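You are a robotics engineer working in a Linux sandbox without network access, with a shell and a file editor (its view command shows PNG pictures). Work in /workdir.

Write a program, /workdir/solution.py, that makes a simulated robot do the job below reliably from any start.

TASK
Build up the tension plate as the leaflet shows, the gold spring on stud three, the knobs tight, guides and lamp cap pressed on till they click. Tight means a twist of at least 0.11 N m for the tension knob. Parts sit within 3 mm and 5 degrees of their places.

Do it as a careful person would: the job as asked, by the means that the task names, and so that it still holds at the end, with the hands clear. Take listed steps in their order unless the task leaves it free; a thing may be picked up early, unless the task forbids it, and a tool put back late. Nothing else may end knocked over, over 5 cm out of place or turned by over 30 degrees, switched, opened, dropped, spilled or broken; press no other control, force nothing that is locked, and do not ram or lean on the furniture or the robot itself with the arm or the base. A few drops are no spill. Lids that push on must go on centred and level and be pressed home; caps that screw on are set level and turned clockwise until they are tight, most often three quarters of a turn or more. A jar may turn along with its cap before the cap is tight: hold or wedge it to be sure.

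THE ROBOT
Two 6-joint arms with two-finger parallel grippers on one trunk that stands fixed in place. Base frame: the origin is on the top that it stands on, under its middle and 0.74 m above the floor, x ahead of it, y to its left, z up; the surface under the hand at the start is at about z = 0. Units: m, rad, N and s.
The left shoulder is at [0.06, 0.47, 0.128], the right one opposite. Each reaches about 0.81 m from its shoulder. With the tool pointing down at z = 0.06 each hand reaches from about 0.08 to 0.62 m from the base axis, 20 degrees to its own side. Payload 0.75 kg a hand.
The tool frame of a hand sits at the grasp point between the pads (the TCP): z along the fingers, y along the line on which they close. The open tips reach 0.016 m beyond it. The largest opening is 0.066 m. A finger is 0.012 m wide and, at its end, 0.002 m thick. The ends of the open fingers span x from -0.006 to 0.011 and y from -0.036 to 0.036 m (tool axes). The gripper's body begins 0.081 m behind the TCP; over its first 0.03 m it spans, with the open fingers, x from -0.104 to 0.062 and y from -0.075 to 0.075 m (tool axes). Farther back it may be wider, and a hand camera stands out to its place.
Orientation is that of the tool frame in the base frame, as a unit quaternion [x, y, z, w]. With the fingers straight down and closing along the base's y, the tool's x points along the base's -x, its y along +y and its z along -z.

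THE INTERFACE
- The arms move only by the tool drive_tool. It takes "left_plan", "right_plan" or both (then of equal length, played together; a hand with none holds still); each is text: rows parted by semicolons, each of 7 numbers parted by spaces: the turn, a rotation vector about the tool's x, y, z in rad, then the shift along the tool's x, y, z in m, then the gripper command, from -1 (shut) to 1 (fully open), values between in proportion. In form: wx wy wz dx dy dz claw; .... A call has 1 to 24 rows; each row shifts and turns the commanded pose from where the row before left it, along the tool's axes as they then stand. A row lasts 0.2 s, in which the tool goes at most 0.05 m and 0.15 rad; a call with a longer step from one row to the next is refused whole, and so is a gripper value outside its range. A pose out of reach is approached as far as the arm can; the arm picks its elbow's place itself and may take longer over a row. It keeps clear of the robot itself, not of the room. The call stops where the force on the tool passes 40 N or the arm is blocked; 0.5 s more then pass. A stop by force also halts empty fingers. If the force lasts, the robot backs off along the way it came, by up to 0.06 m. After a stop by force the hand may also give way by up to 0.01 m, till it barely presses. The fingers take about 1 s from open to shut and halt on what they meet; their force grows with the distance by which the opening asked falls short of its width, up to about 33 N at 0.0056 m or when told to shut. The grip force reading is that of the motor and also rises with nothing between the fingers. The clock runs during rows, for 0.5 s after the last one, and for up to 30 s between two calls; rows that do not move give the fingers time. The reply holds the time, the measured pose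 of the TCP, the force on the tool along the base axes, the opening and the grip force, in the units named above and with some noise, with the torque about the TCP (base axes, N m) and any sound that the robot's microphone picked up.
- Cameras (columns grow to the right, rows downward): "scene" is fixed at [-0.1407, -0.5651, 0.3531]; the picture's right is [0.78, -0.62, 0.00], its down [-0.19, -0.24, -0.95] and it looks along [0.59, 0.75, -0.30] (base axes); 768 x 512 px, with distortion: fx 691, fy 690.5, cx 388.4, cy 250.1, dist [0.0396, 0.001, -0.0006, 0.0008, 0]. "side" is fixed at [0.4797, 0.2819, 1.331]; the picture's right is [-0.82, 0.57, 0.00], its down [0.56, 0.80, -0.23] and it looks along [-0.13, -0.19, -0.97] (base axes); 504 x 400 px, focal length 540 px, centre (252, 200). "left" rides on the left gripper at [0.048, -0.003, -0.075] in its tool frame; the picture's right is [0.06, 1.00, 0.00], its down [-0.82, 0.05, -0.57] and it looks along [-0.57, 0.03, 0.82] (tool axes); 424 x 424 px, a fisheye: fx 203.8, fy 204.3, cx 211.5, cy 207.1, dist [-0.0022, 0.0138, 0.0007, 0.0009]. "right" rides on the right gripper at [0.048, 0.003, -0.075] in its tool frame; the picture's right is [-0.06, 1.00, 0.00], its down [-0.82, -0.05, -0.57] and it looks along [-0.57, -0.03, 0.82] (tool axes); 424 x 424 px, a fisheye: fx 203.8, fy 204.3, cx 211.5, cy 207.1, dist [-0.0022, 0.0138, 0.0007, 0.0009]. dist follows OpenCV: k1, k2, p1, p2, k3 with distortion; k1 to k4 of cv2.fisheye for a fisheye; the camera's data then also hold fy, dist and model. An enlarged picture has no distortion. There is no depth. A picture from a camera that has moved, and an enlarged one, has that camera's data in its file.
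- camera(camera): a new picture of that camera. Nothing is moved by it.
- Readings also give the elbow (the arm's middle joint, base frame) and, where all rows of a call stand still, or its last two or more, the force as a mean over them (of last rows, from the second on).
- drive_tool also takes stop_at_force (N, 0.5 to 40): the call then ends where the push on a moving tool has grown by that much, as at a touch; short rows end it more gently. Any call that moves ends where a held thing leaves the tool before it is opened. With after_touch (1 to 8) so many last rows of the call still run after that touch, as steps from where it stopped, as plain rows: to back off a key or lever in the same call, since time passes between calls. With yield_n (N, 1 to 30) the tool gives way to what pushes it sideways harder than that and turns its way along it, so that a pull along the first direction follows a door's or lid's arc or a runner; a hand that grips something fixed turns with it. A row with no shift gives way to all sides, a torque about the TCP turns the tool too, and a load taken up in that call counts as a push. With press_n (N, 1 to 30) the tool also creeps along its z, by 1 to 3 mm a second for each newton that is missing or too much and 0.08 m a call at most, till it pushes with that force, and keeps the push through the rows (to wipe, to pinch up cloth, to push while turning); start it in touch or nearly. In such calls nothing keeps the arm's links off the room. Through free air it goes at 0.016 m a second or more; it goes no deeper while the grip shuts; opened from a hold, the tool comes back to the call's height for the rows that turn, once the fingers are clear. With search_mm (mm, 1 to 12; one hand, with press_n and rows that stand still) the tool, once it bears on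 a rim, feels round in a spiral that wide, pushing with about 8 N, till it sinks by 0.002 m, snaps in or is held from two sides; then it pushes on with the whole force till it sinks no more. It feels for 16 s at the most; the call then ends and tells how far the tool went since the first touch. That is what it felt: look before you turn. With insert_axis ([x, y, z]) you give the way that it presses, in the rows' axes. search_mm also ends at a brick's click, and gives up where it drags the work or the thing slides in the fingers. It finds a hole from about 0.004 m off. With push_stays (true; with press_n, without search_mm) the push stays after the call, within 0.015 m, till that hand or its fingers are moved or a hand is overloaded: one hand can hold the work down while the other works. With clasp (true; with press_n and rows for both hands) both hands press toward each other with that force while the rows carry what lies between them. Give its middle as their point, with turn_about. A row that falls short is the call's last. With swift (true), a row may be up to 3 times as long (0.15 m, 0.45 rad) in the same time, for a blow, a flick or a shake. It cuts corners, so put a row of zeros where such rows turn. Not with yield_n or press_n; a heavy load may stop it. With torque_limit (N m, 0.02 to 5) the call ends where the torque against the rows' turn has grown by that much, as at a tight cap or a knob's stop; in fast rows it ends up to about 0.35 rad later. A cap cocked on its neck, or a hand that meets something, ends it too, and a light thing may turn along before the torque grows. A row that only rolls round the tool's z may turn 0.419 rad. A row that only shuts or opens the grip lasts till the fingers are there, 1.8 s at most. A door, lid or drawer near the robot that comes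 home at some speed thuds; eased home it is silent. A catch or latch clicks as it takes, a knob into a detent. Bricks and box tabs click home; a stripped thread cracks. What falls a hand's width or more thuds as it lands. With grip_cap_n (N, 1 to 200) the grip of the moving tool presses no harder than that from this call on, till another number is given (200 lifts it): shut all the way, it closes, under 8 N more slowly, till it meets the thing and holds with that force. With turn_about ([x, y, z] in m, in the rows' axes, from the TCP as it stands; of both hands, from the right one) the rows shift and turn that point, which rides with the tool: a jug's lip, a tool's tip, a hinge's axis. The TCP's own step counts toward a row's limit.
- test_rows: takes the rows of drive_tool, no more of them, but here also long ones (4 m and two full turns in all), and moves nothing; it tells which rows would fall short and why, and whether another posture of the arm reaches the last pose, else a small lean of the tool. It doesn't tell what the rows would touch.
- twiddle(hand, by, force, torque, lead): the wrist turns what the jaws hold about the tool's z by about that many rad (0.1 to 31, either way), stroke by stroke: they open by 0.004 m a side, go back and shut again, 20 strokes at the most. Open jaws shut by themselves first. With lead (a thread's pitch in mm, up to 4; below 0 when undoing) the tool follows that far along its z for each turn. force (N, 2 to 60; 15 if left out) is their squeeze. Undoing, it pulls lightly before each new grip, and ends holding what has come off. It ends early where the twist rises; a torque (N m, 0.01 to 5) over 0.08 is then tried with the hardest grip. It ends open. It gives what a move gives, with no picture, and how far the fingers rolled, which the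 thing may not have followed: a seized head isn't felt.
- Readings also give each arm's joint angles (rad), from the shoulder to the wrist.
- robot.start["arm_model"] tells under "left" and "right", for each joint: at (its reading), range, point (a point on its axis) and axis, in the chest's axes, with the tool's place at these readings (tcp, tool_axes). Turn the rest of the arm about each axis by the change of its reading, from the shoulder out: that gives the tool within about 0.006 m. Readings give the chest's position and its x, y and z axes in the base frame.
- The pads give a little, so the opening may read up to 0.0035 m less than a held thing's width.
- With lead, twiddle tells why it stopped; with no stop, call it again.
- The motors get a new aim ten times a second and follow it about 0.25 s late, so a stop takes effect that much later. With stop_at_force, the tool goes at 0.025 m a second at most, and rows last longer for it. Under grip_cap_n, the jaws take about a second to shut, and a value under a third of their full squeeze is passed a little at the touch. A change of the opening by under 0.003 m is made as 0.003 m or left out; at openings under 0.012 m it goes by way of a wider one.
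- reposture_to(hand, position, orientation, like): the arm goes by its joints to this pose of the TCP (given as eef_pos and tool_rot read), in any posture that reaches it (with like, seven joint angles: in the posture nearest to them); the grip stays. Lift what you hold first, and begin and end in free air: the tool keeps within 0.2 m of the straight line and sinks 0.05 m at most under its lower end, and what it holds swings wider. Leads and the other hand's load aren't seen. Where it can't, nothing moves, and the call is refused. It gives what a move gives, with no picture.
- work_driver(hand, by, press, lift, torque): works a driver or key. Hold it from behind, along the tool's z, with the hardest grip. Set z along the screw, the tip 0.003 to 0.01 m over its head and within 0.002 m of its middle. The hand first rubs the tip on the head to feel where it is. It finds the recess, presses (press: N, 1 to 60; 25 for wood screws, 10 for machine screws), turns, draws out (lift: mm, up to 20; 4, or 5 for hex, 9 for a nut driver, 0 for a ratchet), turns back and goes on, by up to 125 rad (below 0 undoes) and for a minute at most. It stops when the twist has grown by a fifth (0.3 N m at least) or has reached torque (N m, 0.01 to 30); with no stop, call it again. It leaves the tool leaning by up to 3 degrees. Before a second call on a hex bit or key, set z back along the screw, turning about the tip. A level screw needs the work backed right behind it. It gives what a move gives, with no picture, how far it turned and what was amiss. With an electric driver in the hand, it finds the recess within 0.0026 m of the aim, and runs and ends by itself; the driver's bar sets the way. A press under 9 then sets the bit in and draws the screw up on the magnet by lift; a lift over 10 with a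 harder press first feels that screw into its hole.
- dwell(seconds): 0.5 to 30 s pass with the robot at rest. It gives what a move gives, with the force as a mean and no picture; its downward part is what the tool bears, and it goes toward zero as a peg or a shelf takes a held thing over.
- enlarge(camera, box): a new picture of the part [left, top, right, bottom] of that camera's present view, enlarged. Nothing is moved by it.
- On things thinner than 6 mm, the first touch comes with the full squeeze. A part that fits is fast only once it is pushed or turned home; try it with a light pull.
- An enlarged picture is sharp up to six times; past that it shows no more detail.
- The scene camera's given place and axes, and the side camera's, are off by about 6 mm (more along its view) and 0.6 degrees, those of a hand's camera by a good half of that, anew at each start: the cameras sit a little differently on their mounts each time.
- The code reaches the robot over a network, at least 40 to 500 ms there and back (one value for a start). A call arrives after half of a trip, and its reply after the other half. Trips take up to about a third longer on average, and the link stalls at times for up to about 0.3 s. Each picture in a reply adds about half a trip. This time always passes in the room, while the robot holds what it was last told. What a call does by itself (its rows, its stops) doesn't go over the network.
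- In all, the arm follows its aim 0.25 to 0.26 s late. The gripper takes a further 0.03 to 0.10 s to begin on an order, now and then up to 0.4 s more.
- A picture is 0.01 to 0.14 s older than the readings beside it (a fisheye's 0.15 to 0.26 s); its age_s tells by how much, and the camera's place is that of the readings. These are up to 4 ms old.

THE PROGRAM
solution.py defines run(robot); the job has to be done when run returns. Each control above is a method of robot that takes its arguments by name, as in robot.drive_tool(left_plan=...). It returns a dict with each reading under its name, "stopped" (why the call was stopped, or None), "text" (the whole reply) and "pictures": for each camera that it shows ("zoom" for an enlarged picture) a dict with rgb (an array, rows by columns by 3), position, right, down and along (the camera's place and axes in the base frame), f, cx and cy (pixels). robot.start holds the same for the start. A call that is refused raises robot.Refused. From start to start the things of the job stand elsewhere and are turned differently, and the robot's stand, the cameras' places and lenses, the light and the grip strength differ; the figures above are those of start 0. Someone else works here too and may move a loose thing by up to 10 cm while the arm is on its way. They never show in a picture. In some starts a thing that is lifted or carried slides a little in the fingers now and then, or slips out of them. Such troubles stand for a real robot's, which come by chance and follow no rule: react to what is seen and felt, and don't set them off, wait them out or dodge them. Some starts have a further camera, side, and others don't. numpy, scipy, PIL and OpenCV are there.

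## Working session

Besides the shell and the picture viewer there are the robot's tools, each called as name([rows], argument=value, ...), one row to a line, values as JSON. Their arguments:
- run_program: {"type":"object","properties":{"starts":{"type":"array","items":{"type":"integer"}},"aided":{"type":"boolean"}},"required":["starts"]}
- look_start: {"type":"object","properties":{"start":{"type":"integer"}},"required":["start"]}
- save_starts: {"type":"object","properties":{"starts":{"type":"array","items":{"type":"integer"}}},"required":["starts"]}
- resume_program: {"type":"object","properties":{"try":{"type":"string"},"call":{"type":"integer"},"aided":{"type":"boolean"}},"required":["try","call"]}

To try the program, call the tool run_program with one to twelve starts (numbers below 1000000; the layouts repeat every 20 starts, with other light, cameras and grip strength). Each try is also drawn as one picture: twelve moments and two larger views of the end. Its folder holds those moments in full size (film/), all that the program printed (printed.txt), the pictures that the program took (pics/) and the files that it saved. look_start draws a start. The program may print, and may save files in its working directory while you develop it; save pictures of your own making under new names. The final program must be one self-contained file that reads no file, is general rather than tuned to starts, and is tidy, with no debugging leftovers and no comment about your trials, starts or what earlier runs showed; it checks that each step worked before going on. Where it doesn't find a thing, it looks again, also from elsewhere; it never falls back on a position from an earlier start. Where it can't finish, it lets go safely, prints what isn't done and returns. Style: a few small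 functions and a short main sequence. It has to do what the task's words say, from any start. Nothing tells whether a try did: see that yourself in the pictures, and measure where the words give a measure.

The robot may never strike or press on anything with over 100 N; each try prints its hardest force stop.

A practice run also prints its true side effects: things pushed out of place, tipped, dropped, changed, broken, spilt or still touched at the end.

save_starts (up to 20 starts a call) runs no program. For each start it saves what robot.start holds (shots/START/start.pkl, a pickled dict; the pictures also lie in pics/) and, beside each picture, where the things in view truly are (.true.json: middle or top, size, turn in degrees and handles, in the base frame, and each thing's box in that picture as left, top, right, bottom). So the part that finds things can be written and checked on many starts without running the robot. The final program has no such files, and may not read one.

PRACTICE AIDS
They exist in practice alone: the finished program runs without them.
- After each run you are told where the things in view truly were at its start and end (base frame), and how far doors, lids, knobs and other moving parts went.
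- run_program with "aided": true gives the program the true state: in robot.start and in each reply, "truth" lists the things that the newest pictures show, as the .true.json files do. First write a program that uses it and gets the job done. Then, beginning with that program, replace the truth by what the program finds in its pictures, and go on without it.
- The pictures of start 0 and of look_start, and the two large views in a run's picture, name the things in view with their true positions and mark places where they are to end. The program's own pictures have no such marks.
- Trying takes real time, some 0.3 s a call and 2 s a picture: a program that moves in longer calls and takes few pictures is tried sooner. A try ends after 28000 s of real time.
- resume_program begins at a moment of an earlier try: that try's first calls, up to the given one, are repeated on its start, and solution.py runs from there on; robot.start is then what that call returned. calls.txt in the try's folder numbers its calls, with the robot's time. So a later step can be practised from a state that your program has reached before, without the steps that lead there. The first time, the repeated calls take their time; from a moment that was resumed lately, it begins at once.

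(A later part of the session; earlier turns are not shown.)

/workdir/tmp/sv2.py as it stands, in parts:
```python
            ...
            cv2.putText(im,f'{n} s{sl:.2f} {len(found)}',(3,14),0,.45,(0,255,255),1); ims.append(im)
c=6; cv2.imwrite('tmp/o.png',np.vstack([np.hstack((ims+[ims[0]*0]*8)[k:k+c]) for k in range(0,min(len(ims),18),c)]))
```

run_program(starts=[400,402,404,405,406,407,409,410,413,414,416,417])

```text
start 400: the program ran to its end; ended at 3495 s after 1545 calls; force stops 1, the hardest at 41 N; side effects: none; picture: runs/038_start400/film.png
truly, at the start (base frame, m): tension plate middle [0.388, 0.13, 0.039], turned -6.0 degrees; felt washer middle [0.273, 0.394, 0.027], turned 0.0 degrees; tension disc middle [0.343, 0.395, 0.029], turned 0.0 degrees; spring seat middle [0.413, 0.395, 0.029], turned 0.0 degrees; spring middle [0.346, -0.199, 0.03], turned 0.0 degrees; felt washer middle [0.273, 0.332, 0.027], turned 0.0 degrees; tension disc middle [0.343, 0.333, 0.029], turned 0.0 degrees; spring seat middle [0.413, 0.333, 0.029], turned 0.0 degrees; spring middle [0.346, -0.075, 0.03], turned 0.0 degrees; felt washer middle [0.274, 0.27, 0.027], turned 0.0 degrees; tension disc middle [0.344, 0.271, 0.029], turned 0.0 degrees; spring seat middle [0.414, 0.271, 0.029], turned 0.0 degrees; spring middle [0.346, -0.137, 0.03], turned 0.0 degrees; tension knob middle [0.416, -0.075, 0.031], turned 0.0 degrees; thread guide middle [0.199, -0.057, 0.013], turned -2.0 degrees; tension knob middle [0.416, -0.137, 0.031], turned 0.0 degrees
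truly, at the end (base frame, m): tension plate middle [0.387, 0.132, 0.039], turned -6.0 degrees; felt washer middle [0.442, 0.145, 0.032], turned 21.0 degrees; tension disc middle [0.442, 0.145, 0.038], turned 25.0 degrees; spring seat middle [0.442, 0.145, 0.046], turned 25.0 degrees; spring middle [0.377, 0.15, 0.053], turned 132.0 degrees; felt washer middle [0.376, 0.152, 0.032], turned 145.0 degrees; tension disc middle [0.376, 0.151, 0.038], turned 84.0 degrees; spring seat middle [0.376, 0.151, 0.046], turned 100.0 degrees; spring middle [0.31, 0.157, 0.053], turned -50.0 degrees; felt washer middle [0.311, 0.158, 0.032], turned -135.0 degrees; tension disc middle [0.31, 0.158, 0.038], turned 161.0 degrees; spring seat middle [0.311, 0.158, 0.046], turned -140.0 degrees; spring middle [0.443, 0.145, 0.053], turned -4.0 degrees; tension knob middle [0.311, 0.158, 0.071], turned -138.0 degrees; thread guide middle [0.371, 0.098, 0.034], turned 99.0 degrees; tension knob middle [0.442, 0.145, 0.071], turned 49.0 degrees
done: felt washer on stud 1
done: felt washer on stud 2
done: felt washer on stud 3
done: tension disc on stud 1
done: tension disc on stud 2
done: tension disc on stud 3
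done: spring seat on stud 1
done: spring seat on stud 2
done: spring seat on stud 3
done: silver spring on stud 1
done: silver spring on stud 2
done: gold spring on stud 3
done: tension knob on stud 1
tension knob on stud 2: the tension knob is no longer where it was
done: tension knob on stud 2
done: tension knob on stud 3
done: thread guide in hole 1
done: thread guide in hole 2
done: thread guide in hole 3
done: lamp cap

start 402: the program ran to its end; ended at 2710 s after 1434 calls; force stops 0; side effects: none; picture: runs/038_start402/film.png
truly, at the start (base frame, m): tension plate middle [0.326, 0.01, 0.039], turned -87.0 degrees; felt washer middle [0.248, 0.303, 0.027], turned 3.0 degrees; tension disc middle [0.318, 0.307, 0.029], turned 3.0 degrees; spring seat middle [0.388, 0.311, 0.029], turned 3.0 degrees; spring middle [0.354, -0.286, 0.03], turned 3.0 degrees; felt washer middle [0.252, 0.241, 0.027], turned 3.0 degrees; tension disc middle [0.322, 0.245, 0.029], turned 3.0 degrees; spring seat middle [0.392, 0.25, 0.029], turned 3.0 degrees; spring middle [0.346, -0.162, 0.03], turned 3.0 degrees; felt washer middle [0.256, 0.179, 0.027], turned 3.0 degrees; tension disc middle [0.325, 0.184, 0.029], turned 3.0 degrees; spring seat middle [0.395, 0.188, 0.029], turned 3.0 degrees; spring middle [0.35, -0.224, 0.03], turned 3.0 degrees; tension knob middle [0.416, -0.158, 0.031], turned 3.0 degrees; thread guide middle [0.175, -0.248, 0.006], turned 177.0 degrees; tension knob middle [0.42, -0.22, 0.031], turned 3.0 degrees
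truly, at the end (base frame, m): tension plate middle [0.324, 0.012, 0.039], turned -86.0 degrees; felt washer middle [0.346, -0.04, 0.032], turned -52.0 degrees; tension disc middle [0.347, -0.04, 0.038], turned -116.0 degrees; spring seat middle [0.346, -0.04, 0.046], turned -119.0 degrees; spring middle [0.342, 0.025, 0.053], turned -8.0 degrees; felt washer middle [0.342, 0.025, 0.032], turned 6.0 degrees; tension disc middle [0.341, 0.026, 0.038], turned -55.0 degrees; spring seat middle [0.341, 0.025, 0.046], turned -29.0 degrees; spring middle [0.337, 0.09, 0.053], turned -31.0 degrees; felt washer middle [0.336, 0.091, 0.032], turned 156.0 degrees; tension disc middle [0.336, 0.092, 0.038], turned 81.0 degrees; spring seat middle [0.337, 0.092, 0.046], turned 5.0 degrees; spring middle [0.347, -0.041, 0.053], turned -174.0 degrees; tension knob middle [0.337, 0.091, 0.071], turned 64.0 degrees; thread guide middle [0.288, 0.022, 0.034], turned 50.0 degrees; tension knob middle [0.341, 0.025, 0.071], turned 19.0 degrees
done: felt washer on stud 1
done: felt washer on stud 2
done: felt washer on stud 3
done: tension disc on stud 1
done: tension disc on stud 2
done: tension disc on stud 3
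done: spring seat on stud 1
done: spring seat on stud 2
done: spring seat on stud 3
silver spring on stud 1: the silver spring is no longer where it was
done: silver spring on stud 1
done: silver spring on stud 2
done: gold spring on stud 3
done: tension knob on stud 1
done: tension knob on stud 2
done: tension knob on stud 3
done: thread guide in hole 1
done: thread guide in hole 2
done: thread guide in hole 3
done: lamp cap

start 404: the program ran to its end; ended at 2970 s after 1404 calls; force stops 0; side effects: none; picture: runs/038_start404/film.png
truly, at the start (base frame, m): tension plate middle [0.355, 0.126, 0.039], turned -5.0 degrees; felt washer middle [0.279, 0.387, 0.027], turned -1.0 degrees; tension disc middle [0.349, 0.386, 0.029], turned -1.0 degrees; spring seat middle [0.419, 0.385, 0.029], turned -1.0 degrees; spring middle [0.34, -0.208, 0.03], turned -1.0 degrees; felt washer middle [0.278, 0.325, 0.027], turned -1.0 degrees; tension disc middle [0.348, 0.324, 0.029], turned -1.0 degrees; spring seat middle [0.418, 0.323, 0.029], turned -1.0 degrees; spring middle [0.342, -0.084, 0.03], turned -1.0 degrees; felt washer middle [0.277, 0.263, 0.027], turned -1.0 degrees; tension disc middle [0.347, 0.262, 0.029], turned -1.0 degrees; spring seat middle [0.417, 0.261, 0.029], turned -1.0 degrees; spring middle [0.341, -0.146, 0.03], turned -1.0 degrees; tension knob middle [0.412, -0.085, 0.031], turned -1.0 degrees; thread guide middle [0.499, -0.185, 0.012], turned 129.0 degrees; tension knob middle [0.411, -0.147, 0.031], turned -1.0 degrees
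truly, at the end (base frame, m): tension plate middle [0.353, 0.13, 0.039], turned -3.0 degrees; felt washer middle [0.408, 0.145, 0.032], turned 21.0 degrees; tension disc middle [0.407, 0.146, 0.038], turned 22.0 degrees; spring seat middle [0.408, 0.146, 0.046], turned 54.0 degrees; spring middle [0.342, 0.148, 0.053], turned 130.0 degrees; felt washer middle [0.341, 0.149, 0.032], turned 83.0 degrees; tension disc middle [0.342, 0.149, 0.038], turned 39.0 degrees; spring seat middle [0.342, 0.148, 0.046], turned 85.0 degrees; spring middle [0.276, 0.151, 0.053], turned -49.0 degrees; felt washer middle [0.276, 0.152, 0.032], turned -140.0 degrees; tension disc middle [0.276, 0.152, 0.038], turned 174.0 degrees; spring seat middle [0.276, 0.153, 0.046], turned -137.0 degrees; spring middle [0.408, 0.146, 0.053], turned 39.0 degrees; tension knob middle [0.276, 0.152, 0.071], turned -159.0 degrees; thread guide middle [0.339, 0.095, 0.034], turned 72.0 degrees; tension knob middle [0.342, 0.149, 0.071], turned 141.0 degrees
done: felt washer on stud 1
done: felt washer on stud 2
done: felt washer on stud 3
done: tension disc on stud 1
done: tension disc on stud 2
done: tension disc on stud 3
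done: spring seat on stud 1
done: spring seat on stud 2
done: spring seat on stud 3
done: silver spring on stud 1
done: silver spring on stud 2
done: gold spring on stud 3
done: tension knob on stud 1
done: tension knob on stud 2
done: tension knob on stud 3
done: thread guide in hole 1
done: thread guide in hole 2
done: thread guide in hole 3
done: lamp cap

start 405: the program ran to its end; ended at 3316 s after 1678 calls; force stops 1, the hardest at 43 N; side effects: none; picture: runs/038_start405/film.png
truly, at the start (base frame, m): tension plate middle [0.39, 0.201, 0.039], turned 78.0 degrees; felt washer middle [0.277, 0.49, 0.027], turned 1.0 degrees; tension disc middle [0.347, 0.491, 0.029], turned 1.0 degrees; spring seat middle [0.417, 0.492, 0.029], turned 1.0 degrees; spring middle [0.355, -0.103, 0.03], turned 1.0 degrees; felt washer middle [0.278, 0.428, 0.027], turned 1.0 degrees; tension disc middle [0.348, 0.429, 0.029], turned 1.0 degrees; spring seat middle [0.418, 0.43, 0.029], turned 1.0 degrees; spring middle [0.353, 0.021, 0.03], turned 1.0 degrees; felt washer middle [0.278, 0.366, 0.027], turned 1.0 degrees; tension disc middle [0.348, 0.367, 0.029], turned 1.0 degrees; spring seat middle [0.418, 0.368, 0.029], turned 1.0 degrees; spring middle [0.354, -0.041, 0.03], turned 1.0 degrees; tension knob middle [0.423, 0.022, 0.031], turned 1.0 degrees; thread guide middle [0.167, 0.172, 0.006], turned -40.0 degrees; tension knob middle [0.424, -0.04, 0.031], turned 1.0 degrees
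truly, at the end (base frame, m): tension plate middle [0.387, 0.203, 0.039], turned 78.0 degrees; felt washer middle [0.381, 0.26, 0.032], turned -110.0 degrees; tension disc middle [0.381, 0.26, 0.038], turned 17.0 degrees; spring seat middle [0.381, 0.259, 0.046], turned 16.0 degrees; spring middle [0.367, 0.196, 0.053], turned -12.0 degrees; felt washer middle [0.368, 0.194, 0.032], turned -152.0 degrees; tension disc middle [0.367, 0.195, 0.038], turned 170.0 degrees; spring seat middle [0.367, 0.195, 0.046], turned -161.0 degrees; spring middle [0.353, 0.13, 0.053], turned -166.0 degrees; felt washer middle [0.353, 0.13, 0.032], turned -11.0 degrees; tension disc middle [0.353, 0.13, 0.038], turned -11.0 degrees; spring seat middle [0.353, 0.131, 0.046], turned 48.0 degrees; spring middle [0.38, 0.258, 0.053], turned -135.0 degrees; tension knob middle [0.353, 0.13, 0.071], turned -13.0 degrees; thread guide middle [0.42, 0.183, 0.034], turned -163.0 degrees; tension knob middle [0.367, 0.195, 0.071], turned 39.0 degrees
done: felt washer on stud 1
done: felt washer on stud 2
felt washer on stud 3: a part slipped out of the left hand
done: felt washer on stud 3
done: tension disc on stud 1
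done: tension disc on stud 2
done: tension disc on stud 3
done: spring seat on stud 1
done: spring seat on stud 2
done: spring seat on stud 3
done: silver spring on stud 1
done: silver spring on stud 2
done: gold spring on stud 3
done: tension knob on stud 1
done: tension knob on stud 2
tension knob on stud 3: the tension knob is no longer where it was
done: tension knob on stud 3
done: thread guide in hole 1
thread guide in hole 2: the fingers did not get round the thread guide
done: thread guide in hole 2
thread guide in hole 3: a part slipped out of the right hand
done: thread guide in hole 3
done: lamp cap

start 406: the program ran to its end; ended at 2842 s after 1423 calls; force stops 0; side effects: none; picture: runs/038_start406/film.png
truly, at the start (base frame, m): tension plate middle [0.374, 0.139, 0.039], turned 112.0 degrees; felt washer middle [0.281, 0.44, 0.027], turned 0.0 degrees; tension disc middle [0.351, 0.44, 0.029], turned 0.0 degrees; spring seat middle [0.421, 0.44, 0.029], turned 0.0 degrees; spring middle [0.353, -0.154, 0.03], turned 0.0 degrees; felt washer middle [0.281, 0.378, 0.027], turned 0.0 degrees; tension disc middle [0.351, 0.378, 0.029], turned 0.0 degrees; spring seat middle [0.421, 0.378, 0.029], turned 0.0 degrees; spring middle [0.352, -0.03, 0.03], turned 0.0 degrees; felt washer middle [0.282, 0.316, 0.027], turned 0.0 degrees; tension disc middle [0.352, 0.316, 0.029], turned 0.0 degrees; spring seat middle [0.422, 0.316, 0.029], turned 0.0 degrees; spring middle [0.352, -0.092, 0.03], turned 0.0 degrees; tension knob middle [0.422, -0.03, 0.031], turned 0.0 degrees; thread guide middle [0.19, 0.189, 0.013], turned -164.0 degrees; tension knob middle [0.422, -0.092, 0.031], turned 0.0 degrees
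truly, at the end (base frame, m): tension plate middle [0.371, 0.139, 0.039], turned 110.0 degrees; felt washer middle [0.335, 0.184, 0.032], turned 65.0 degrees; tension disc middle [0.335, 0.183, 0.038], turned 66.0 degrees; spring seat middle [0.335, 0.184, 0.046], turned 48.0 degrees; spring middle [0.359, 0.122, 0.053], turned 1.0 degrees; felt washer middle [0.359, 0.121, 0.032], turned -99.0 degrees; tension disc middle [0.359, 0.121, 0.038], turned -144.0 degrees; spring seat middle [0.358, 0.122, 0.046], turned -113.0 degrees; spring middle [0.382, 0.06, 0.053], turned 1.0 degrees; felt washer middle [0.381, 0.059, 0.032], turned -32.0 degrees; tension disc middle [0.382, 0.059, 0.038], turned -27.0 degrees; spring seat middle [0.382, 0.059, 0.046], turned -25.0 degrees; spring middle [0.335, 0.183, 0.053], turned 65.0 degrees; tension knob middle [0.382, 0.059, 0.071], turned 31.0 degrees; thread guide middle [0.386, 0.202, 0.034], turned -179.0 degrees; tension knob middle [0.359, 0.121, 0.071], turned 152.0 degrees
done: felt washer on stud 1
done: felt washer on stud 2
done: felt washer on stud 3
done: tension disc on stud 1
done: tension disc on stud 2
done: tension disc on stud 3
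done: spring seat on stud 1
done: spring seat on stud 2
done: spring seat on stud 3
done: silver spring on stud 1
done: silver spring on stud 2
done: gold spring on stud 3
tension knob on stud 1: the knob is not between the fingers
done: tension knob on stud 1
done: tension knob on stud 2
done: tension knob on stud 3
thread guide in hole 1: the fingers did not get round the thread guide
done: thread guide in hole 1
done: thread guide in hole 2
done: thread guide in hole 3
done: lamp cap

start 407: the program ran to its end; ended at 3649 s after 1581 calls; force stops 0; side effects: none; picture: runs/038_start407/film.png
truly, at the start (base frame, m): tension plate middle [0.396, 0.079, 0.039], turned 179.0 degrees; felt washer middle [0.287, 0.416, 0.027], turned -2.0 degrees; tension disc middle [0.357, 0.413, 0.029], turned -2.0 degrees; spring seat middle [0.427, 0.411, 0.029], turned -2.0 degrees; spring middle [0.335, -0.18, 0.03], turned -2.0 degrees; felt washer middle [0.285, 0.354, 0.027], turned -2.0 degrees; tension disc middle [0.355, 0.351, 0.029], turned -2.0 degrees; spring seat middle [0.425, 0.349, 0.029], turned -2.0 degrees; spring middle [0.34, -0.056, 0.03], turned -2.0 degrees; felt washer middle [0.283, 0.292, 0.027], turned -2.0 degrees; tension disc middle [0.353, 0.289, 0.029], turned -2.0 degrees; spring seat middle [0.423, 0.287, 0.029], turned -2.0 degrees; spring middle [0.338, -0.118, 0.03], turned -2.0 degrees; tension knob middle [0.41, -0.059, 0.031], turned -2.0 degrees; thread guide middle [0.496, -0.143, 0.013], turned 131.0 degrees; tension knob middle [0.408, -0.121, 0.031], turned -2.0 degrees
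truly, at the end (base frame, m): tension plate middle [0.392, 0.085, 0.039], turned 177.0 degrees; felt washer middle [0.338, 0.07, 0.032], turned 30.0 degrees; tension disc middle [0.338, 0.07, 0.038], turned 113.0 degrees; spring seat middle [0.338, 0.07, 0.046], turned 41.0 degrees; spring middle [0.403, 0.067, 0.053], turned -88.0 degrees; felt washer middle [0.403, 0.067, 0.032], turned -93.0 degrees; tension disc middle [0.403, 0.066, 0.038], turned -140.0 degrees; spring seat middle [0.404, 0.067, 0.046], turned -36.0 degrees; spring middle [0.469, 0.063, 0.053], turned -56.0 degrees; felt washer middle [0.469, 0.063, 0.032], turned -99.0 degrees; tension disc middle [0.469, 0.063, 0.038], turned -114.0 degrees; spring seat middle [0.469, 0.063, 0.046], turned -115.0 degrees; spring middle [0.337, 0.069, 0.053], turned 70.0 degrees; tension knob middle [0.469, 0.063, 0.071], turned -65.0 degrees; thread guide middle [0.34, 0.124, 0.034], turned -94.0 degrees; tension knob middle [0.403, 0.067, 0.071], turned 114.0 degrees
done: felt washer on stud 1
done: felt washer on stud 2
felt washer on stud 3: a part slipped out of the left hand
done: felt washer on stud 3
done: tension disc on stud 1
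done: tension disc on stud 2
done: tension disc on stud 3
done: spring seat on stud 1
done: spring seat on stud 2
done: spring seat on stud 3
done: silver spring on stud 1
done: silver spring on stud 2
done: gold spring on stud 3
done: tension knob on stud 1
done: tension knob on stud 2
done: tension knob on stud 3
done: thread guide in hole 1
done: thread guide in hole 2
done: thread guide in hole 3
done: lamp cap

start 409: the program ran to its end; ended at 2628 s after 1396 calls; force stops 0; side effects: none; picture: runs/038_start409/film.png
truly, at the start (base frame, m): tension plate middle [0.305, 0.107, 0.039], turned -21.0 degrees; felt washer middle [0.27, 0.414, 0.027], turned 0.0 degrees; tension disc middle [0.34, 0.414, 0.029], turned 0.0 degrees; spring seat middle [0.41, 0.415, 0.029], turned 0.0 degrees; spring middle [0.345, -0.18, 0.03], turned 0.0 degrees; felt washer middle [0.271, 0.352, 0.027], turned 0.0 degrees; tension disc middle [0.341, 0.352, 0.029], turned 0.0 degrees; spring seat middle [0.411, 0.353, 0.029], turned 0.0 degrees; spring middle [0.344, -0.056, 0.03], turned 0.0 degrees; felt washer middle [0.271, 0.29, 0.027], turned 0.0 degrees; tension disc middle [0.341, 0.29, 0.029], turned 0.0 degrees; spring seat middle [0.411, 0.291, 0.029], turned 0.0 degrees; spring middle [0.345, -0.118, 0.03], turned 0.0 degrees; tension knob middle [0.414, -0.055, 0.031], turned 0.0 degrees; thread guide middle [0.493, -0.191, 0.012], turned 151.0 degrees; tension knob middle [0.415, -0.117, 0.031], turned 0.0 degrees
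truly, at the end (base frame, m): tension plate middle [0.303, 0.111, 0.039], turned -21.0 degrees; felt washer middle [0.36, 0.108, 0.032], turned -13.0 degrees; tension disc middle [0.36, 0.109, 0.038], turned 10.0 degrees; spring seat middle [0.36, 0.109, 0.046], turned 10.0 degrees; spring middle [0.298, 0.132, 0.053], turned 71.0 degrees; felt washer middle [0.298, 0.131, 0.032], turned -122.0 degrees; tension disc middle [0.298, 0.132, 0.038], turned -21.0 degrees; spring seat middle [0.299, 0.131, 0.046], turned -143.0 degrees; spring middle [0.236, 0.156, 0.053], turned 130.0 degrees; felt washer middle [0.237, 0.155, 0.032], turned -155.0 degrees; tension disc middle [0.237, 0.156, 0.038], turned -6.0 degrees; spring seat middle [0.237, 0.155, 0.046], turned -170.0 degrees; spring middle [0.36, 0.109, 0.053], turned 47.0 degrees; tension knob middle [0.237, 0.155, 0.071], turned -70.0 degrees; thread guide middle [0.341, 0.058, 0.034], turned 70.0 degrees; tension knob middle [0.298, 0.132, 0.071], turned 84.0 degrees
done: felt washer on stud 1
done: felt washer on stud 2
done: felt washer on stud 3
done: tension disc on stud 1
done: tension disc on stud 2
done: tension disc on stud 3
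done: spring seat on stud 1
done: spring seat on stud 2
done: spring seat on stud 3
done: silver spring on stud 1
done: silver spring on stud 2
done: gold spring on stud 3
done: tension knob on stud 1
done: tension knob on stud 2
done: tension knob on stud 3
done: thread guide in hole 1
done: thread guide in hole 2
done: thread guide in hole 3
done: lamp cap

start 410: the program ran to its end; ended at 2588 s after 1312 calls; force stops 0; side effects: none; picture: runs/038_start410/film.png
truly, at the start (base frame, m): tension plate middle [0.296, 0.009, 0.039], turned 168.0 degrees; felt washer middle [0.257, 0.293, 0.027], turned 1.0 degrees; tension disc middle [0.327, 0.294, 0.029], turned 1.0 degrees; spring seat middle [0.397, 0.295, 0.029], turned 1.0 degrees; spring middle [0.339, -0.3, 0.03], turned 1.0 degrees; felt washer middle [0.259, 0.231, 0.027], turned 1.0 degrees; tension disc middle [0.329, 0.232, 0.029], turned 1.0 degrees; spring seat middle [0.399, 0.233, 0.029], turned 1.0 degrees; spring middle [0.337, -0.176, 0.03], turned 1.0 degrees; felt washer middle [0.26, 0.169, 0.027], turned 1.0 degrees; tension disc middle [0.33, 0.17, 0.029], turned 1.0 degrees; spring seat middle [0.4, 0.171, 0.029], turned 1.0 degrees; spring middle [0.338, -0.238, 0.03], turned 1.0 degrees; tension knob middle [0.407, -0.175, 0.031], turned 1.0 degrees; thread guide middle [0.354, -0.124, 0.013], turned -17.0 degrees; tension knob middle [0.408, -0.237, 0.031], turned 1.0 degrees
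truly, at the end (base frame, m): tension plate middle [0.296, 0.007, 0.039], turned 167.0 degrees; felt washer middle [0.24, 0.001, 0.032], turned -133.0 degrees; tension disc middle [0.239, 0.001, 0.038], turned 124.0 degrees; spring seat middle [0.239, 0.002, 0.046], turned 140.0 degrees; spring middle [0.304, -0.013, 0.053], turned 93.0 degrees; felt washer middle [0.304, -0.014, 0.032], turned -102.0 degrees; tension disc middle [0.303, -0.014, 0.038], turned -161.0 degrees; spring seat middle [0.304, -0.014, 0.046], turned -87.0 degrees; spring middle [0.368, -0.028, 0.053], turned 78.0 degrees; felt washer middle [0.368, -0.029, 0.032], turned -82.0 degrees; tension disc middle [0.368, -0.028, 0.038], turned -119.0 degrees; spring seat middle [0.368, -0.028, 0.046], turned -101.0 degrees; spring middle [0.239, 0.002, 0.053], turned -103.0 degrees; tension knob middle [0.368, -0.028, 0.071], turned -62.0 degrees; thread guide middle [0.38, 0.024, 0.034], turned -87.0 degrees; tension knob middle [0.304, -0.014, 0.071], turned 74.0 degrees
done: felt washer on stud 1
done: felt washer on stud 2
done: felt washer on stud 3
done: tension disc on stud 1
done: tension disc on stud 2
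done: tension disc on stud 3
done: spring seat on stud 1
done: spring seat on stud 2
done: spring seat on stud 3
done: silver spring on stud 1
done: silver spring on stud 2
done: gold spring on stud 3
done: tension knob on stud 1
done: tension knob on stud 2
tension knob on stud 3: the knob is not between the fingers
done: tension knob on stud 3
done: thread guide in hole 1
done: thread guide in hole 2
done: thread guide in hole 3
done: lamp cap

start 413: the program ran to its end; ended at 3251 s after 1425 calls; force stops 0; side effects: none; picture: runs/038_start413/film.png
truly, at the start (base frame, m): tension plate middle [0.337, 0.054, 0.039], turned -91.0 degrees; felt washer middle [0.283, 0.352, 0.027], turned -1.0 degrees; tension disc middle [0.353, 0.351, 0.029], turned -1.0 degrees; spring seat middle [0.423, 0.349, 0.029], turned -1.0 degrees; spring middle [0.34, -0.243, 0.03], turned -1.0 degrees; felt washer middle [0.282, 0.29, 0.027], turned -1.0 degrees; tension disc middle [0.352, 0.289, 0.029], turned -1.0 degrees; spring seat middle [0.422, 0.287, 0.029], turned -1.0 degrees; spring middle [0.343, -0.119, 0.03], turned -1.0 degrees; felt washer middle [0.281, 0.228, 0.027], turned -1.0 degrees; tension disc middle [0.351, 0.227, 0.029], turned -1.0 degrees; spring seat middle [0.421, 0.225, 0.029], turned -1.0 degrees; spring middle [0.342, -0.181, 0.03], turned -1.0 degrees; tension knob middle [0.413, -0.121, 0.031], turned -1.0 degrees; thread guide middle [0.484, -0.279, 0.013], turned 98.0 degrees; tension knob middle [0.412, -0.183, 0.031], turned -1.0 degrees
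truly, at the end (base frame, m): tension plate middle [0.338, 0.052, 0.039], turned -88.0 degrees; felt washer middle [0.359, -0.002, 0.032], turned -118.0 degrees; tension disc middle [0.359, -0.002, 0.038], turned 170.0 degrees; spring seat middle [0.359, -0.002, 0.046], turned -13.0 degrees; spring middle [0.356, 0.066, 0.053], turned -85.0 degrees; felt washer middle [0.356, 0.065, 0.032], turned 1.0 degrees; tension disc middle [0.356, 0.065, 0.038], turned 1.0 degrees; spring seat middle [0.356, 0.065, 0.046], turned 1.0 degrees; spring middle [0.353, 0.131, 0.053], turned 138.0 degrees; felt washer middle [0.353, 0.131, 0.032], turned 142.0 degrees; tension disc middle [0.353, 0.131, 0.038], turned 92.0 degrees; spring seat middle [0.354, 0.13, 0.046], turned -163.0 degrees; spring middle [0.359, 0.0, 0.053], turned 33.0 degrees; tension knob middle [0.353, 0.131, 0.071], turned 60.0 degrees; thread guide middle [0.305, -0.003, 0.034], turned -16.0 degrees; tension knob middle [0.356, 0.065, 0.071], turned 133.0 degrees
done: felt washer on stud 1
done: felt washer on stud 2
done: felt washer on stud 3
done: tension disc on stud 1
done: tension disc on stud 2
done: tension disc on stud 3
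done: spring seat on stud 1
done: spring seat on stud 2
done: spring seat on stud 3
done: silver spring on stud 1
done: silver spring on stud 2
done: gold spring on stud 3
done: tension knob on stud 1
done: tension knob on stud 2
tension knob on stud 3: the knob is not between the fingers
done: tension knob on stud 3
done: thread guide in hole 1
done: thread guide in hole 2
thread guide in hole 3: the fingers did not get round the thread guide
done: thread guide in hole 3
done: lamp cap

start 414: the program ran to its end; ended at 3574 s after 1610 calls; force stops 0; side effects: none; picture: runs/038_start414/film.png
truly, at the start (base frame, m): tension plate middle [0.345, 0.1, 0.039], turned -90.0 degrees; felt washer middle [0.285, 0.397, 0.027], turned 0.0 degrees; tension disc middle [0.355, 0.397, 0.029], turned 0.0 degrees; spring seat middle [0.425, 0.397, 0.029], turned 0.0 degrees; spring middle [0.355, -0.197, 0.03], turned 0.0 degrees; felt washer middle [0.285, 0.335, 0.027], turned 0.0 degrees; tension disc middle [0.355, 0.335, 0.029], turned 0.0 degrees; spring seat middle [0.425, 0.335, 0.029], turned 0.0 degrees; spring middle [0.355, -0.073, 0.03], turned 0.0 degrees; felt washer middle [0.285, 0.273, 0.027], turned 0.0 degrees; tension disc middle [0.355, 0.273, 0.029], turned 0.0 degrees; spring seat middle [0.425, 0.273, 0.029], turned 0.0 degrees; spring middle [0.355, -0.135, 0.03], turned 0.0 degrees; tension knob middle [0.425, -0.073, 0.031], turned 0.0 degrees; thread guide middle [0.499, 0.137, 0.012], turned -129.0 degrees; tension knob middle [0.425, -0.135, 0.031], turned 0.0 degrees
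truly, at the end (base frame, m): tension plate middle [0.343, 0.102, 0.039], turned -89.0 degrees; felt washer middle [0.362, 0.049, 0.032], turned -136.0 degrees; tension disc middle [0.362, 0.048, 0.038], turned 136.0 degrees; spring seat middle [0.362, 0.049, 0.046], turned -124.0 degrees; spring middle [0.361, 0.116, 0.053], turned 129.0 degrees; felt washer middle [0.361, 0.115, 0.032], turned 93.0 degrees; tension disc middle [0.361, 0.115, 0.038], turned -11.0 degrees; spring seat middle [0.361, 0.115, 0.046], turned 70.0 degrees; spring middle [0.36, 0.18, 0.053], turned -133.0 degrees; felt washer middle [0.36, 0.18, 0.032], turned -103.0 degrees; tension disc middle [0.36, 0.18, 0.038], turned -163.0 degrees; spring seat middle [0.36, 0.18, 0.046], turned -119.0 degrees; spring middle [0.362, 0.05, 0.053], turned 30.0 degrees; tension knob middle [0.362, 0.048, 0.071], turned -121.0 degrees; thread guide middle [0.306, 0.18, 0.034], turned -28.0 degrees; tension knob middle [0.36, 0.18, 0.071], turned 150.0 degrees
done: felt washer on stud 1
done: felt washer on stud 2
done: felt washer on stud 3
done: tension disc on stud 1
done: tension disc on stud 2
done: tension disc on stud 3
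done: spring seat on stud 1
done: spring seat on stud 2
done: spring seat on stud 3
done: silver spring on stud 1
silver spring on stud 2: the silver spring is no longer where it was
done: silver spring on stud 2
done: gold spring on stud 3
tension knob on stud 1: a part slipped out of the left hand
tension knob on stud 1: a part slipped out of the right hand
done: tension knob on stud 1
done: tension knob on stud 2
done: tension knob on stud 3
done: thread guide in hole 1
done: thread guide in hole 2
done: thread guide in hole 3
done: lamp cap

start 416: the program ran to its end; ended at 2840 s after 1336 calls; force stops 0; side effects: none; picture: runs/038_start416/film.png
truly, at the start (base frame, m): tension plate middle [0.18, 0.161, 0.037], turned 4.0 degrees; felt washer middle [0.264, 0.486, 0.027], turned 2.0 degrees; tension disc middle [0.334, 0.488, 0.029], turned 2.0 degrees; spring seat middle [0.404, 0.49, 0.029], turned 2.0 degrees; spring middle [0.35, -0.106, 0.03], turned 2.0 degrees; felt washer middle [0.266, 0.424, 0.027], turned 2.0 degrees; tension disc middle [0.336, 0.426, 0.029], turned 2.0 degrees; spring seat middle [0.406, 0.428, 0.029], turned 2.0 degrees; spring middle [0.347, 0.018, 0.03], turned 2.0 degrees; felt washer middle [0.267, 0.362, 0.027], turned 2.0 degrees; tension disc middle [0.337, 0.364, 0.029], turned 2.0 degrees; spring seat middle [0.407, 0.366, 0.029], turned 2.0 degrees; spring middle [0.349, -0.044, 0.03], turned 2.0 degrees; tension knob middle [0.417, 0.02, 0.031], turned 2.0 degrees; thread guide middle [0.497, 0.089, 0.013], turned 59.0 degrees; tension knob middle [0.419, -0.042, 0.031], turned 2.0 degrees
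truly, at the end (base frame, m): tension plate middle [0.177, 0.164, 0.037], turned 2.0 degrees; felt washer middle [0.231, 0.183, 0.032], turned -44.0 degrees; tension disc middle [0.23, 0.183, 0.038], turned -15.0 degrees; spring seat middle [0.23, 0.183, 0.046], turned 2.0 degrees; spring middle [0.164, 0.182, 0.05], turned -174.0 degrees; felt washer middle [0.165, 0.181, 0.029], turned 136.0 degrees; tension disc middle [0.164, 0.181, 0.035], turned 110.0 degrees; spring seat middle [0.164, 0.181, 0.043], turned 139.0 degrees; spring middle [0.099, 0.178, 0.048], turned -105.0 degrees; tension disc middle [0.099, 0.178, 0.033], turned -134.0 degrees; spring seat middle [0.098, 0.179, 0.041], turned -132.0 degrees; spring middle [0.23, 0.184, 0.053], turned 154.0 degrees; tension knob middle [0.097, 0.179, 0.066], turned 137.0 degrees; thread guide middle [0.167, 0.127, 0.031], turned 118.0 degrees; tension knob middle [0.163, 0.181, 0.069], turned -90.0 degrees; thread guide middle [0.232, 0.13, 0.034], turned 77.0 degrees
done: felt washer on stud 1
done: felt washer on stud 2
done: felt washer on stud 3
done: tension disc on stud 1
done: tension disc on stud 2
done: tension disc on stud 3
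done: spring seat on stud 1
done: spring seat on stud 2
done: spring seat on stud 3
done: silver spring on stud 1
done: silver spring on stud 2
done: gold spring on stud 3
done: tension knob on stud 1
done: tension knob on stud 2
done: tension knob on stud 3
done: thread guide in hole 1
done: thread guide in hole 2
done: thread guide in hole 3
done: lamp cap

start 417: the program ran to its end; ended at 2699 s after 1372 calls; force stops 0; side effects: none; picture: runs/038_start417/film.png
truly, at the start (base frame, m): tension plate middle [0.336, 0.221, 0.039], turned -18.0 degrees; felt washer middle [0.287, 0.483, 0.027], turned -1.0 degrees; tension disc middle [0.357, 0.482, 0.029], turned -1.0 degrees; spring seat middle [0.427, 0.481, 0.029], turned -1.0 degrees; spring middle [0.35, -0.112, 0.03], turned -1.0 degrees; felt washer middle [0.286, 0.421, 0.027], turned -1.0 degrees; tension disc middle [0.356, 0.42, 0.029], turned -1.0 degrees; spring seat middle [0.426, 0.419, 0.029], turned -1.0 degrees; spring middle [0.351, 0.012, 0.03], turned -1.0 degrees; felt washer middle [0.285, 0.359, 0.027], turned -1.0 degrees; tension disc middle [0.355, 0.358, 0.029], turned -1.0 degrees; spring seat middle [0.425, 0.357, 0.029], turned -1.0 degrees; spring middle [0.351, -0.05, 0.03], turned -1.0 degrees; tension knob middle [0.421, 0.011, 0.031], turned -1.0 degrees; thread guide middle [0.491, 0.181, 0.013], turned -166.0 degrees; tension knob middle [0.421, -0.051, 0.031], turned -1.0 degrees
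truly, at the end (base frame, m): tension plate middle [0.334, 0.224, 0.039], turned -17.0 degrees; felt washer middle [0.391, 0.226, 0.032], turned -15.0 degrees; tension disc middle [0.391, 0.225, 0.038], turned 162.0 degrees; spring seat middle [0.39, 0.226, 0.046], turned 158.0 degrees; spring middle [0.327, 0.245, 0.053], turned 96.0 degrees; felt washer middle [0.327, 0.245, 0.032], turned 26.0 degrees; tension disc middle [0.327, 0.245, 0.038], turned -149.0 degrees; spring seat middle [0.327, 0.245, 0.046], turned 58.0 degrees; spring middle [0.264, 0.264, 0.053], turned -123.0 degrees; felt washer middle [0.265, 0.264, 0.032], turned -153.0 degrees; tension disc middle [0.264, 0.264, 0.038], turned -167.0 degrees; spring seat middle [0.264, 0.264, 0.046], turned 176.0 degrees; spring middle [0.39, 0.225, 0.053], turned -63.0 degrees; tension knob middle [0.265, 0.264, 0.071], turned -78.0 degrees; thread guide middle [0.249, 0.213, 0.034], turned 58.0 degrees; tension knob middle [0.328, 0.245, 0.071], turned 54.0 degrees
done: felt washer on stud 1
done: felt washer on stud 2
done: felt washer on stud 3
done: tension disc on stud 1
done: tension disc on stud 2
done: tension disc on stud 3
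done: spring seat on stud 1
done: spring seat on stud 2
done: spring seat on stud 3
done: silver spring on stud 1
done: silver spring on stud 2
done: gold spring on stud 3
done: tension knob on stud 1
done: tension knob on stud 2
done: tension knob on stud 3
done: thread guide in hole 1
done: thread guide in hole 2
done: thread guide in hole 3
done: lamp cap
```

```bash
cd /workdir; ls runs/038_start406 runs/038_start406/film; sed -n 700,704p runs/038_start406/calls.txt | cut -c1-300; for s in 406 410 413; do grep -n "left the tool" runs/038_start$s/calls.txt | cut -c1-200; done; python3 - <<'EOF'
import cv2,glob,numpy as np
for f in sorted(glob.glob('runs/038_start406/film/*'))[-3:]: print(f,cv2.imread(f).shape if f.endswith(('png','jpg')) else '')
EOF
```

```text
runs/038_start406:
calls.txt
film
film.png
pics
printed.txt
solution.py

runs/038_start406/film:
00_0s.png
01_50s.png
02_141s.png
03_230s.png
04_442s.png
05_683s.png
06_944s.png
07_1174s.png
08_1619s.png
09_1993s.png
10_2588s.png
11_2842s.png
700 1303.3 s camera
701 1305.8 s drive_tool
702 1306.0 s enlarge
703 1306.2 s camera
704 1312.5 s drive_tool
runs/038_start406/film/09_1993s.png (400, 640, 3)
runs/038_start406/film/10_2588s.png (400, 640, 3)
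runs/038_start406/film/11_2842s.png (400, 640, 3)
```

```bash
cd /workdir && cat > tmp/ends.py <<'EOF'
import cv2,glob,sys,numpy as np
ims=[]
for run in sorted(glob.glob('runs/'+sys.argv[1])):
    im=cv2.imread(sorted(glob.glob(run+'/film/*.png'))[-1])
    b,g,r=[im[...,k].astype(int) for k in range(3)]
    m=((b>r+25)&(b>g+12)&(b>60)).astype(np.uint8)
    # the blue discs near the green cap mark the plate
    gm=((g>r+25)&(g>b+25)).astype(np.uint8)
    s=cv2.GaussianBlur(m.astype(np.float32),(0,0),25)*cv2.GaussianBlur(gm.astype(np.float32),(0,0),45)
    y,x=np.unravel_index(s.argmax(),s.shape); x=int(np.clip(x,107,640-107)); y=int(np.clip(y,67,400-67))
    c=cv2.resize(im[y-67:y+67,x-107:x+107],(428,268),interpolation=cv2.INTER_CUBIC)
    cv2.putText(c,run[5:],(5,16),0,.5,(0,255,255),1); ims.append(c)
ims+=[ims[0]*0]*(-len(ims)%3)
cv2.imwrite('tmp/o.png',np.vstack([np.hstack(ims[k:k+3]) for k in range(0,len(ims),3)]))
EOF
python3 tmp/ends.py '038_*'
```

```text
(no output)
```

View /workdir/tmp/o.png

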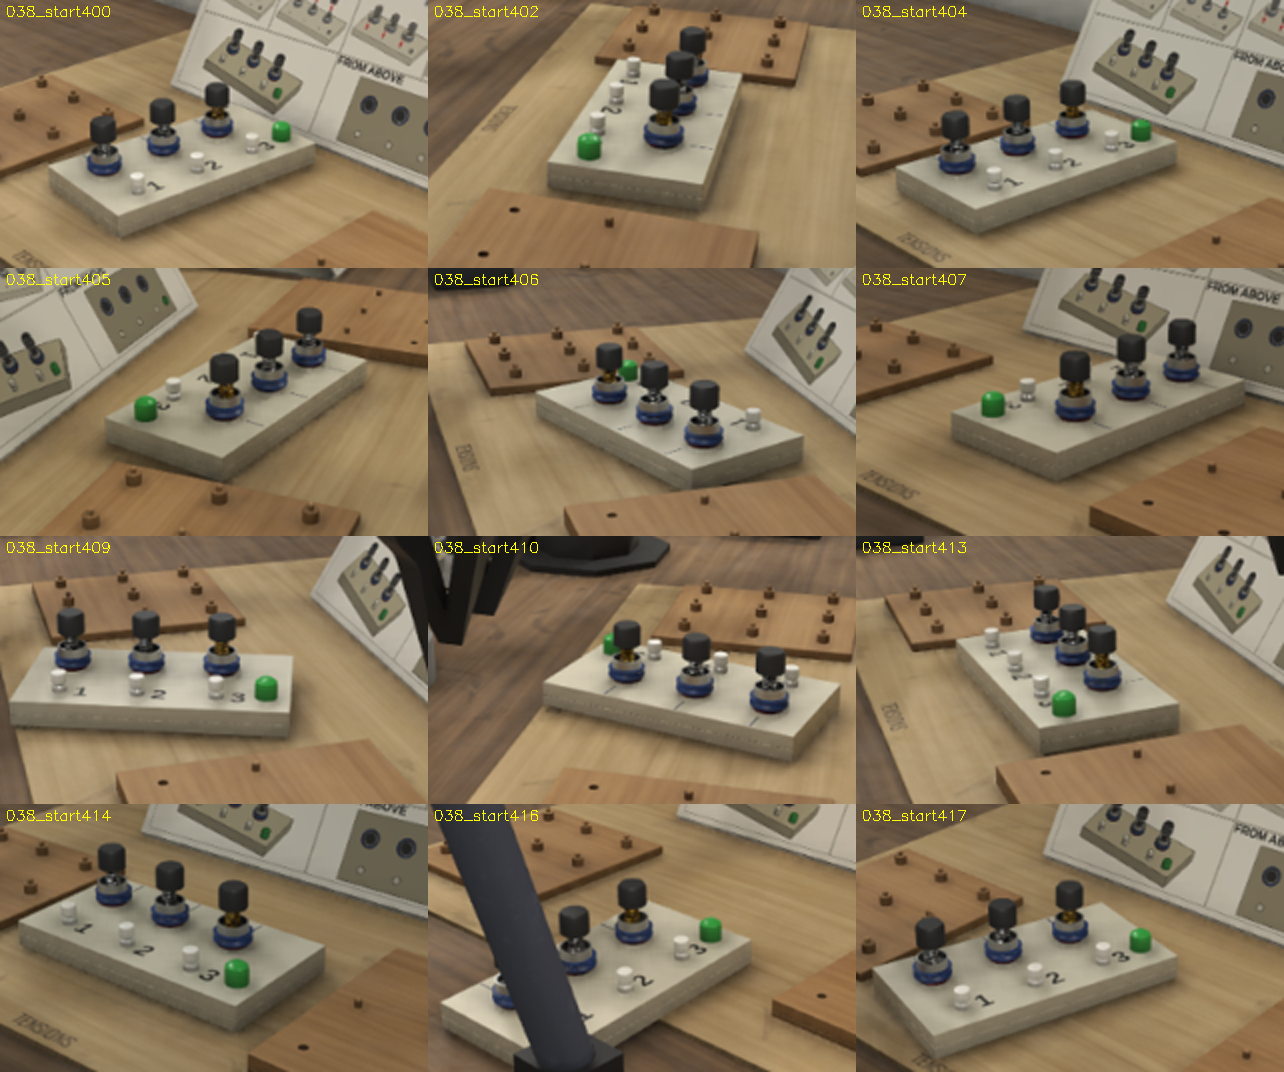

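```bash
cd /workdir && cmp solution.py tmp/final_038.py && echo SAME && wc solution.py && python3 tmp/lint.py solution.py; grep -nE "open\(|pickle|truth|imwrite|np\.save|np\.load|json|start [0-9]|TODO|DEBUG|dbg" solution.py | head -20; ls
```

```text
SAME
 1785 11738 87138 solution.py
undefined set()
never used {'_', 'run', '__init__'}
attrs never read set()
measure unused {None} undefined set()
167 functions; longest [(34, 'spot_parts'), (28, 'fit_edges'), (24, 'silhouette'), (22, 'fetch'), (21, 'lower'), (20, 'tighten'), (20, 'locate_part'), (20, 'add')]
__pycache__
build.sh
dev
pics
runs
shots
solution.py
start0
strip.py
tmp
```

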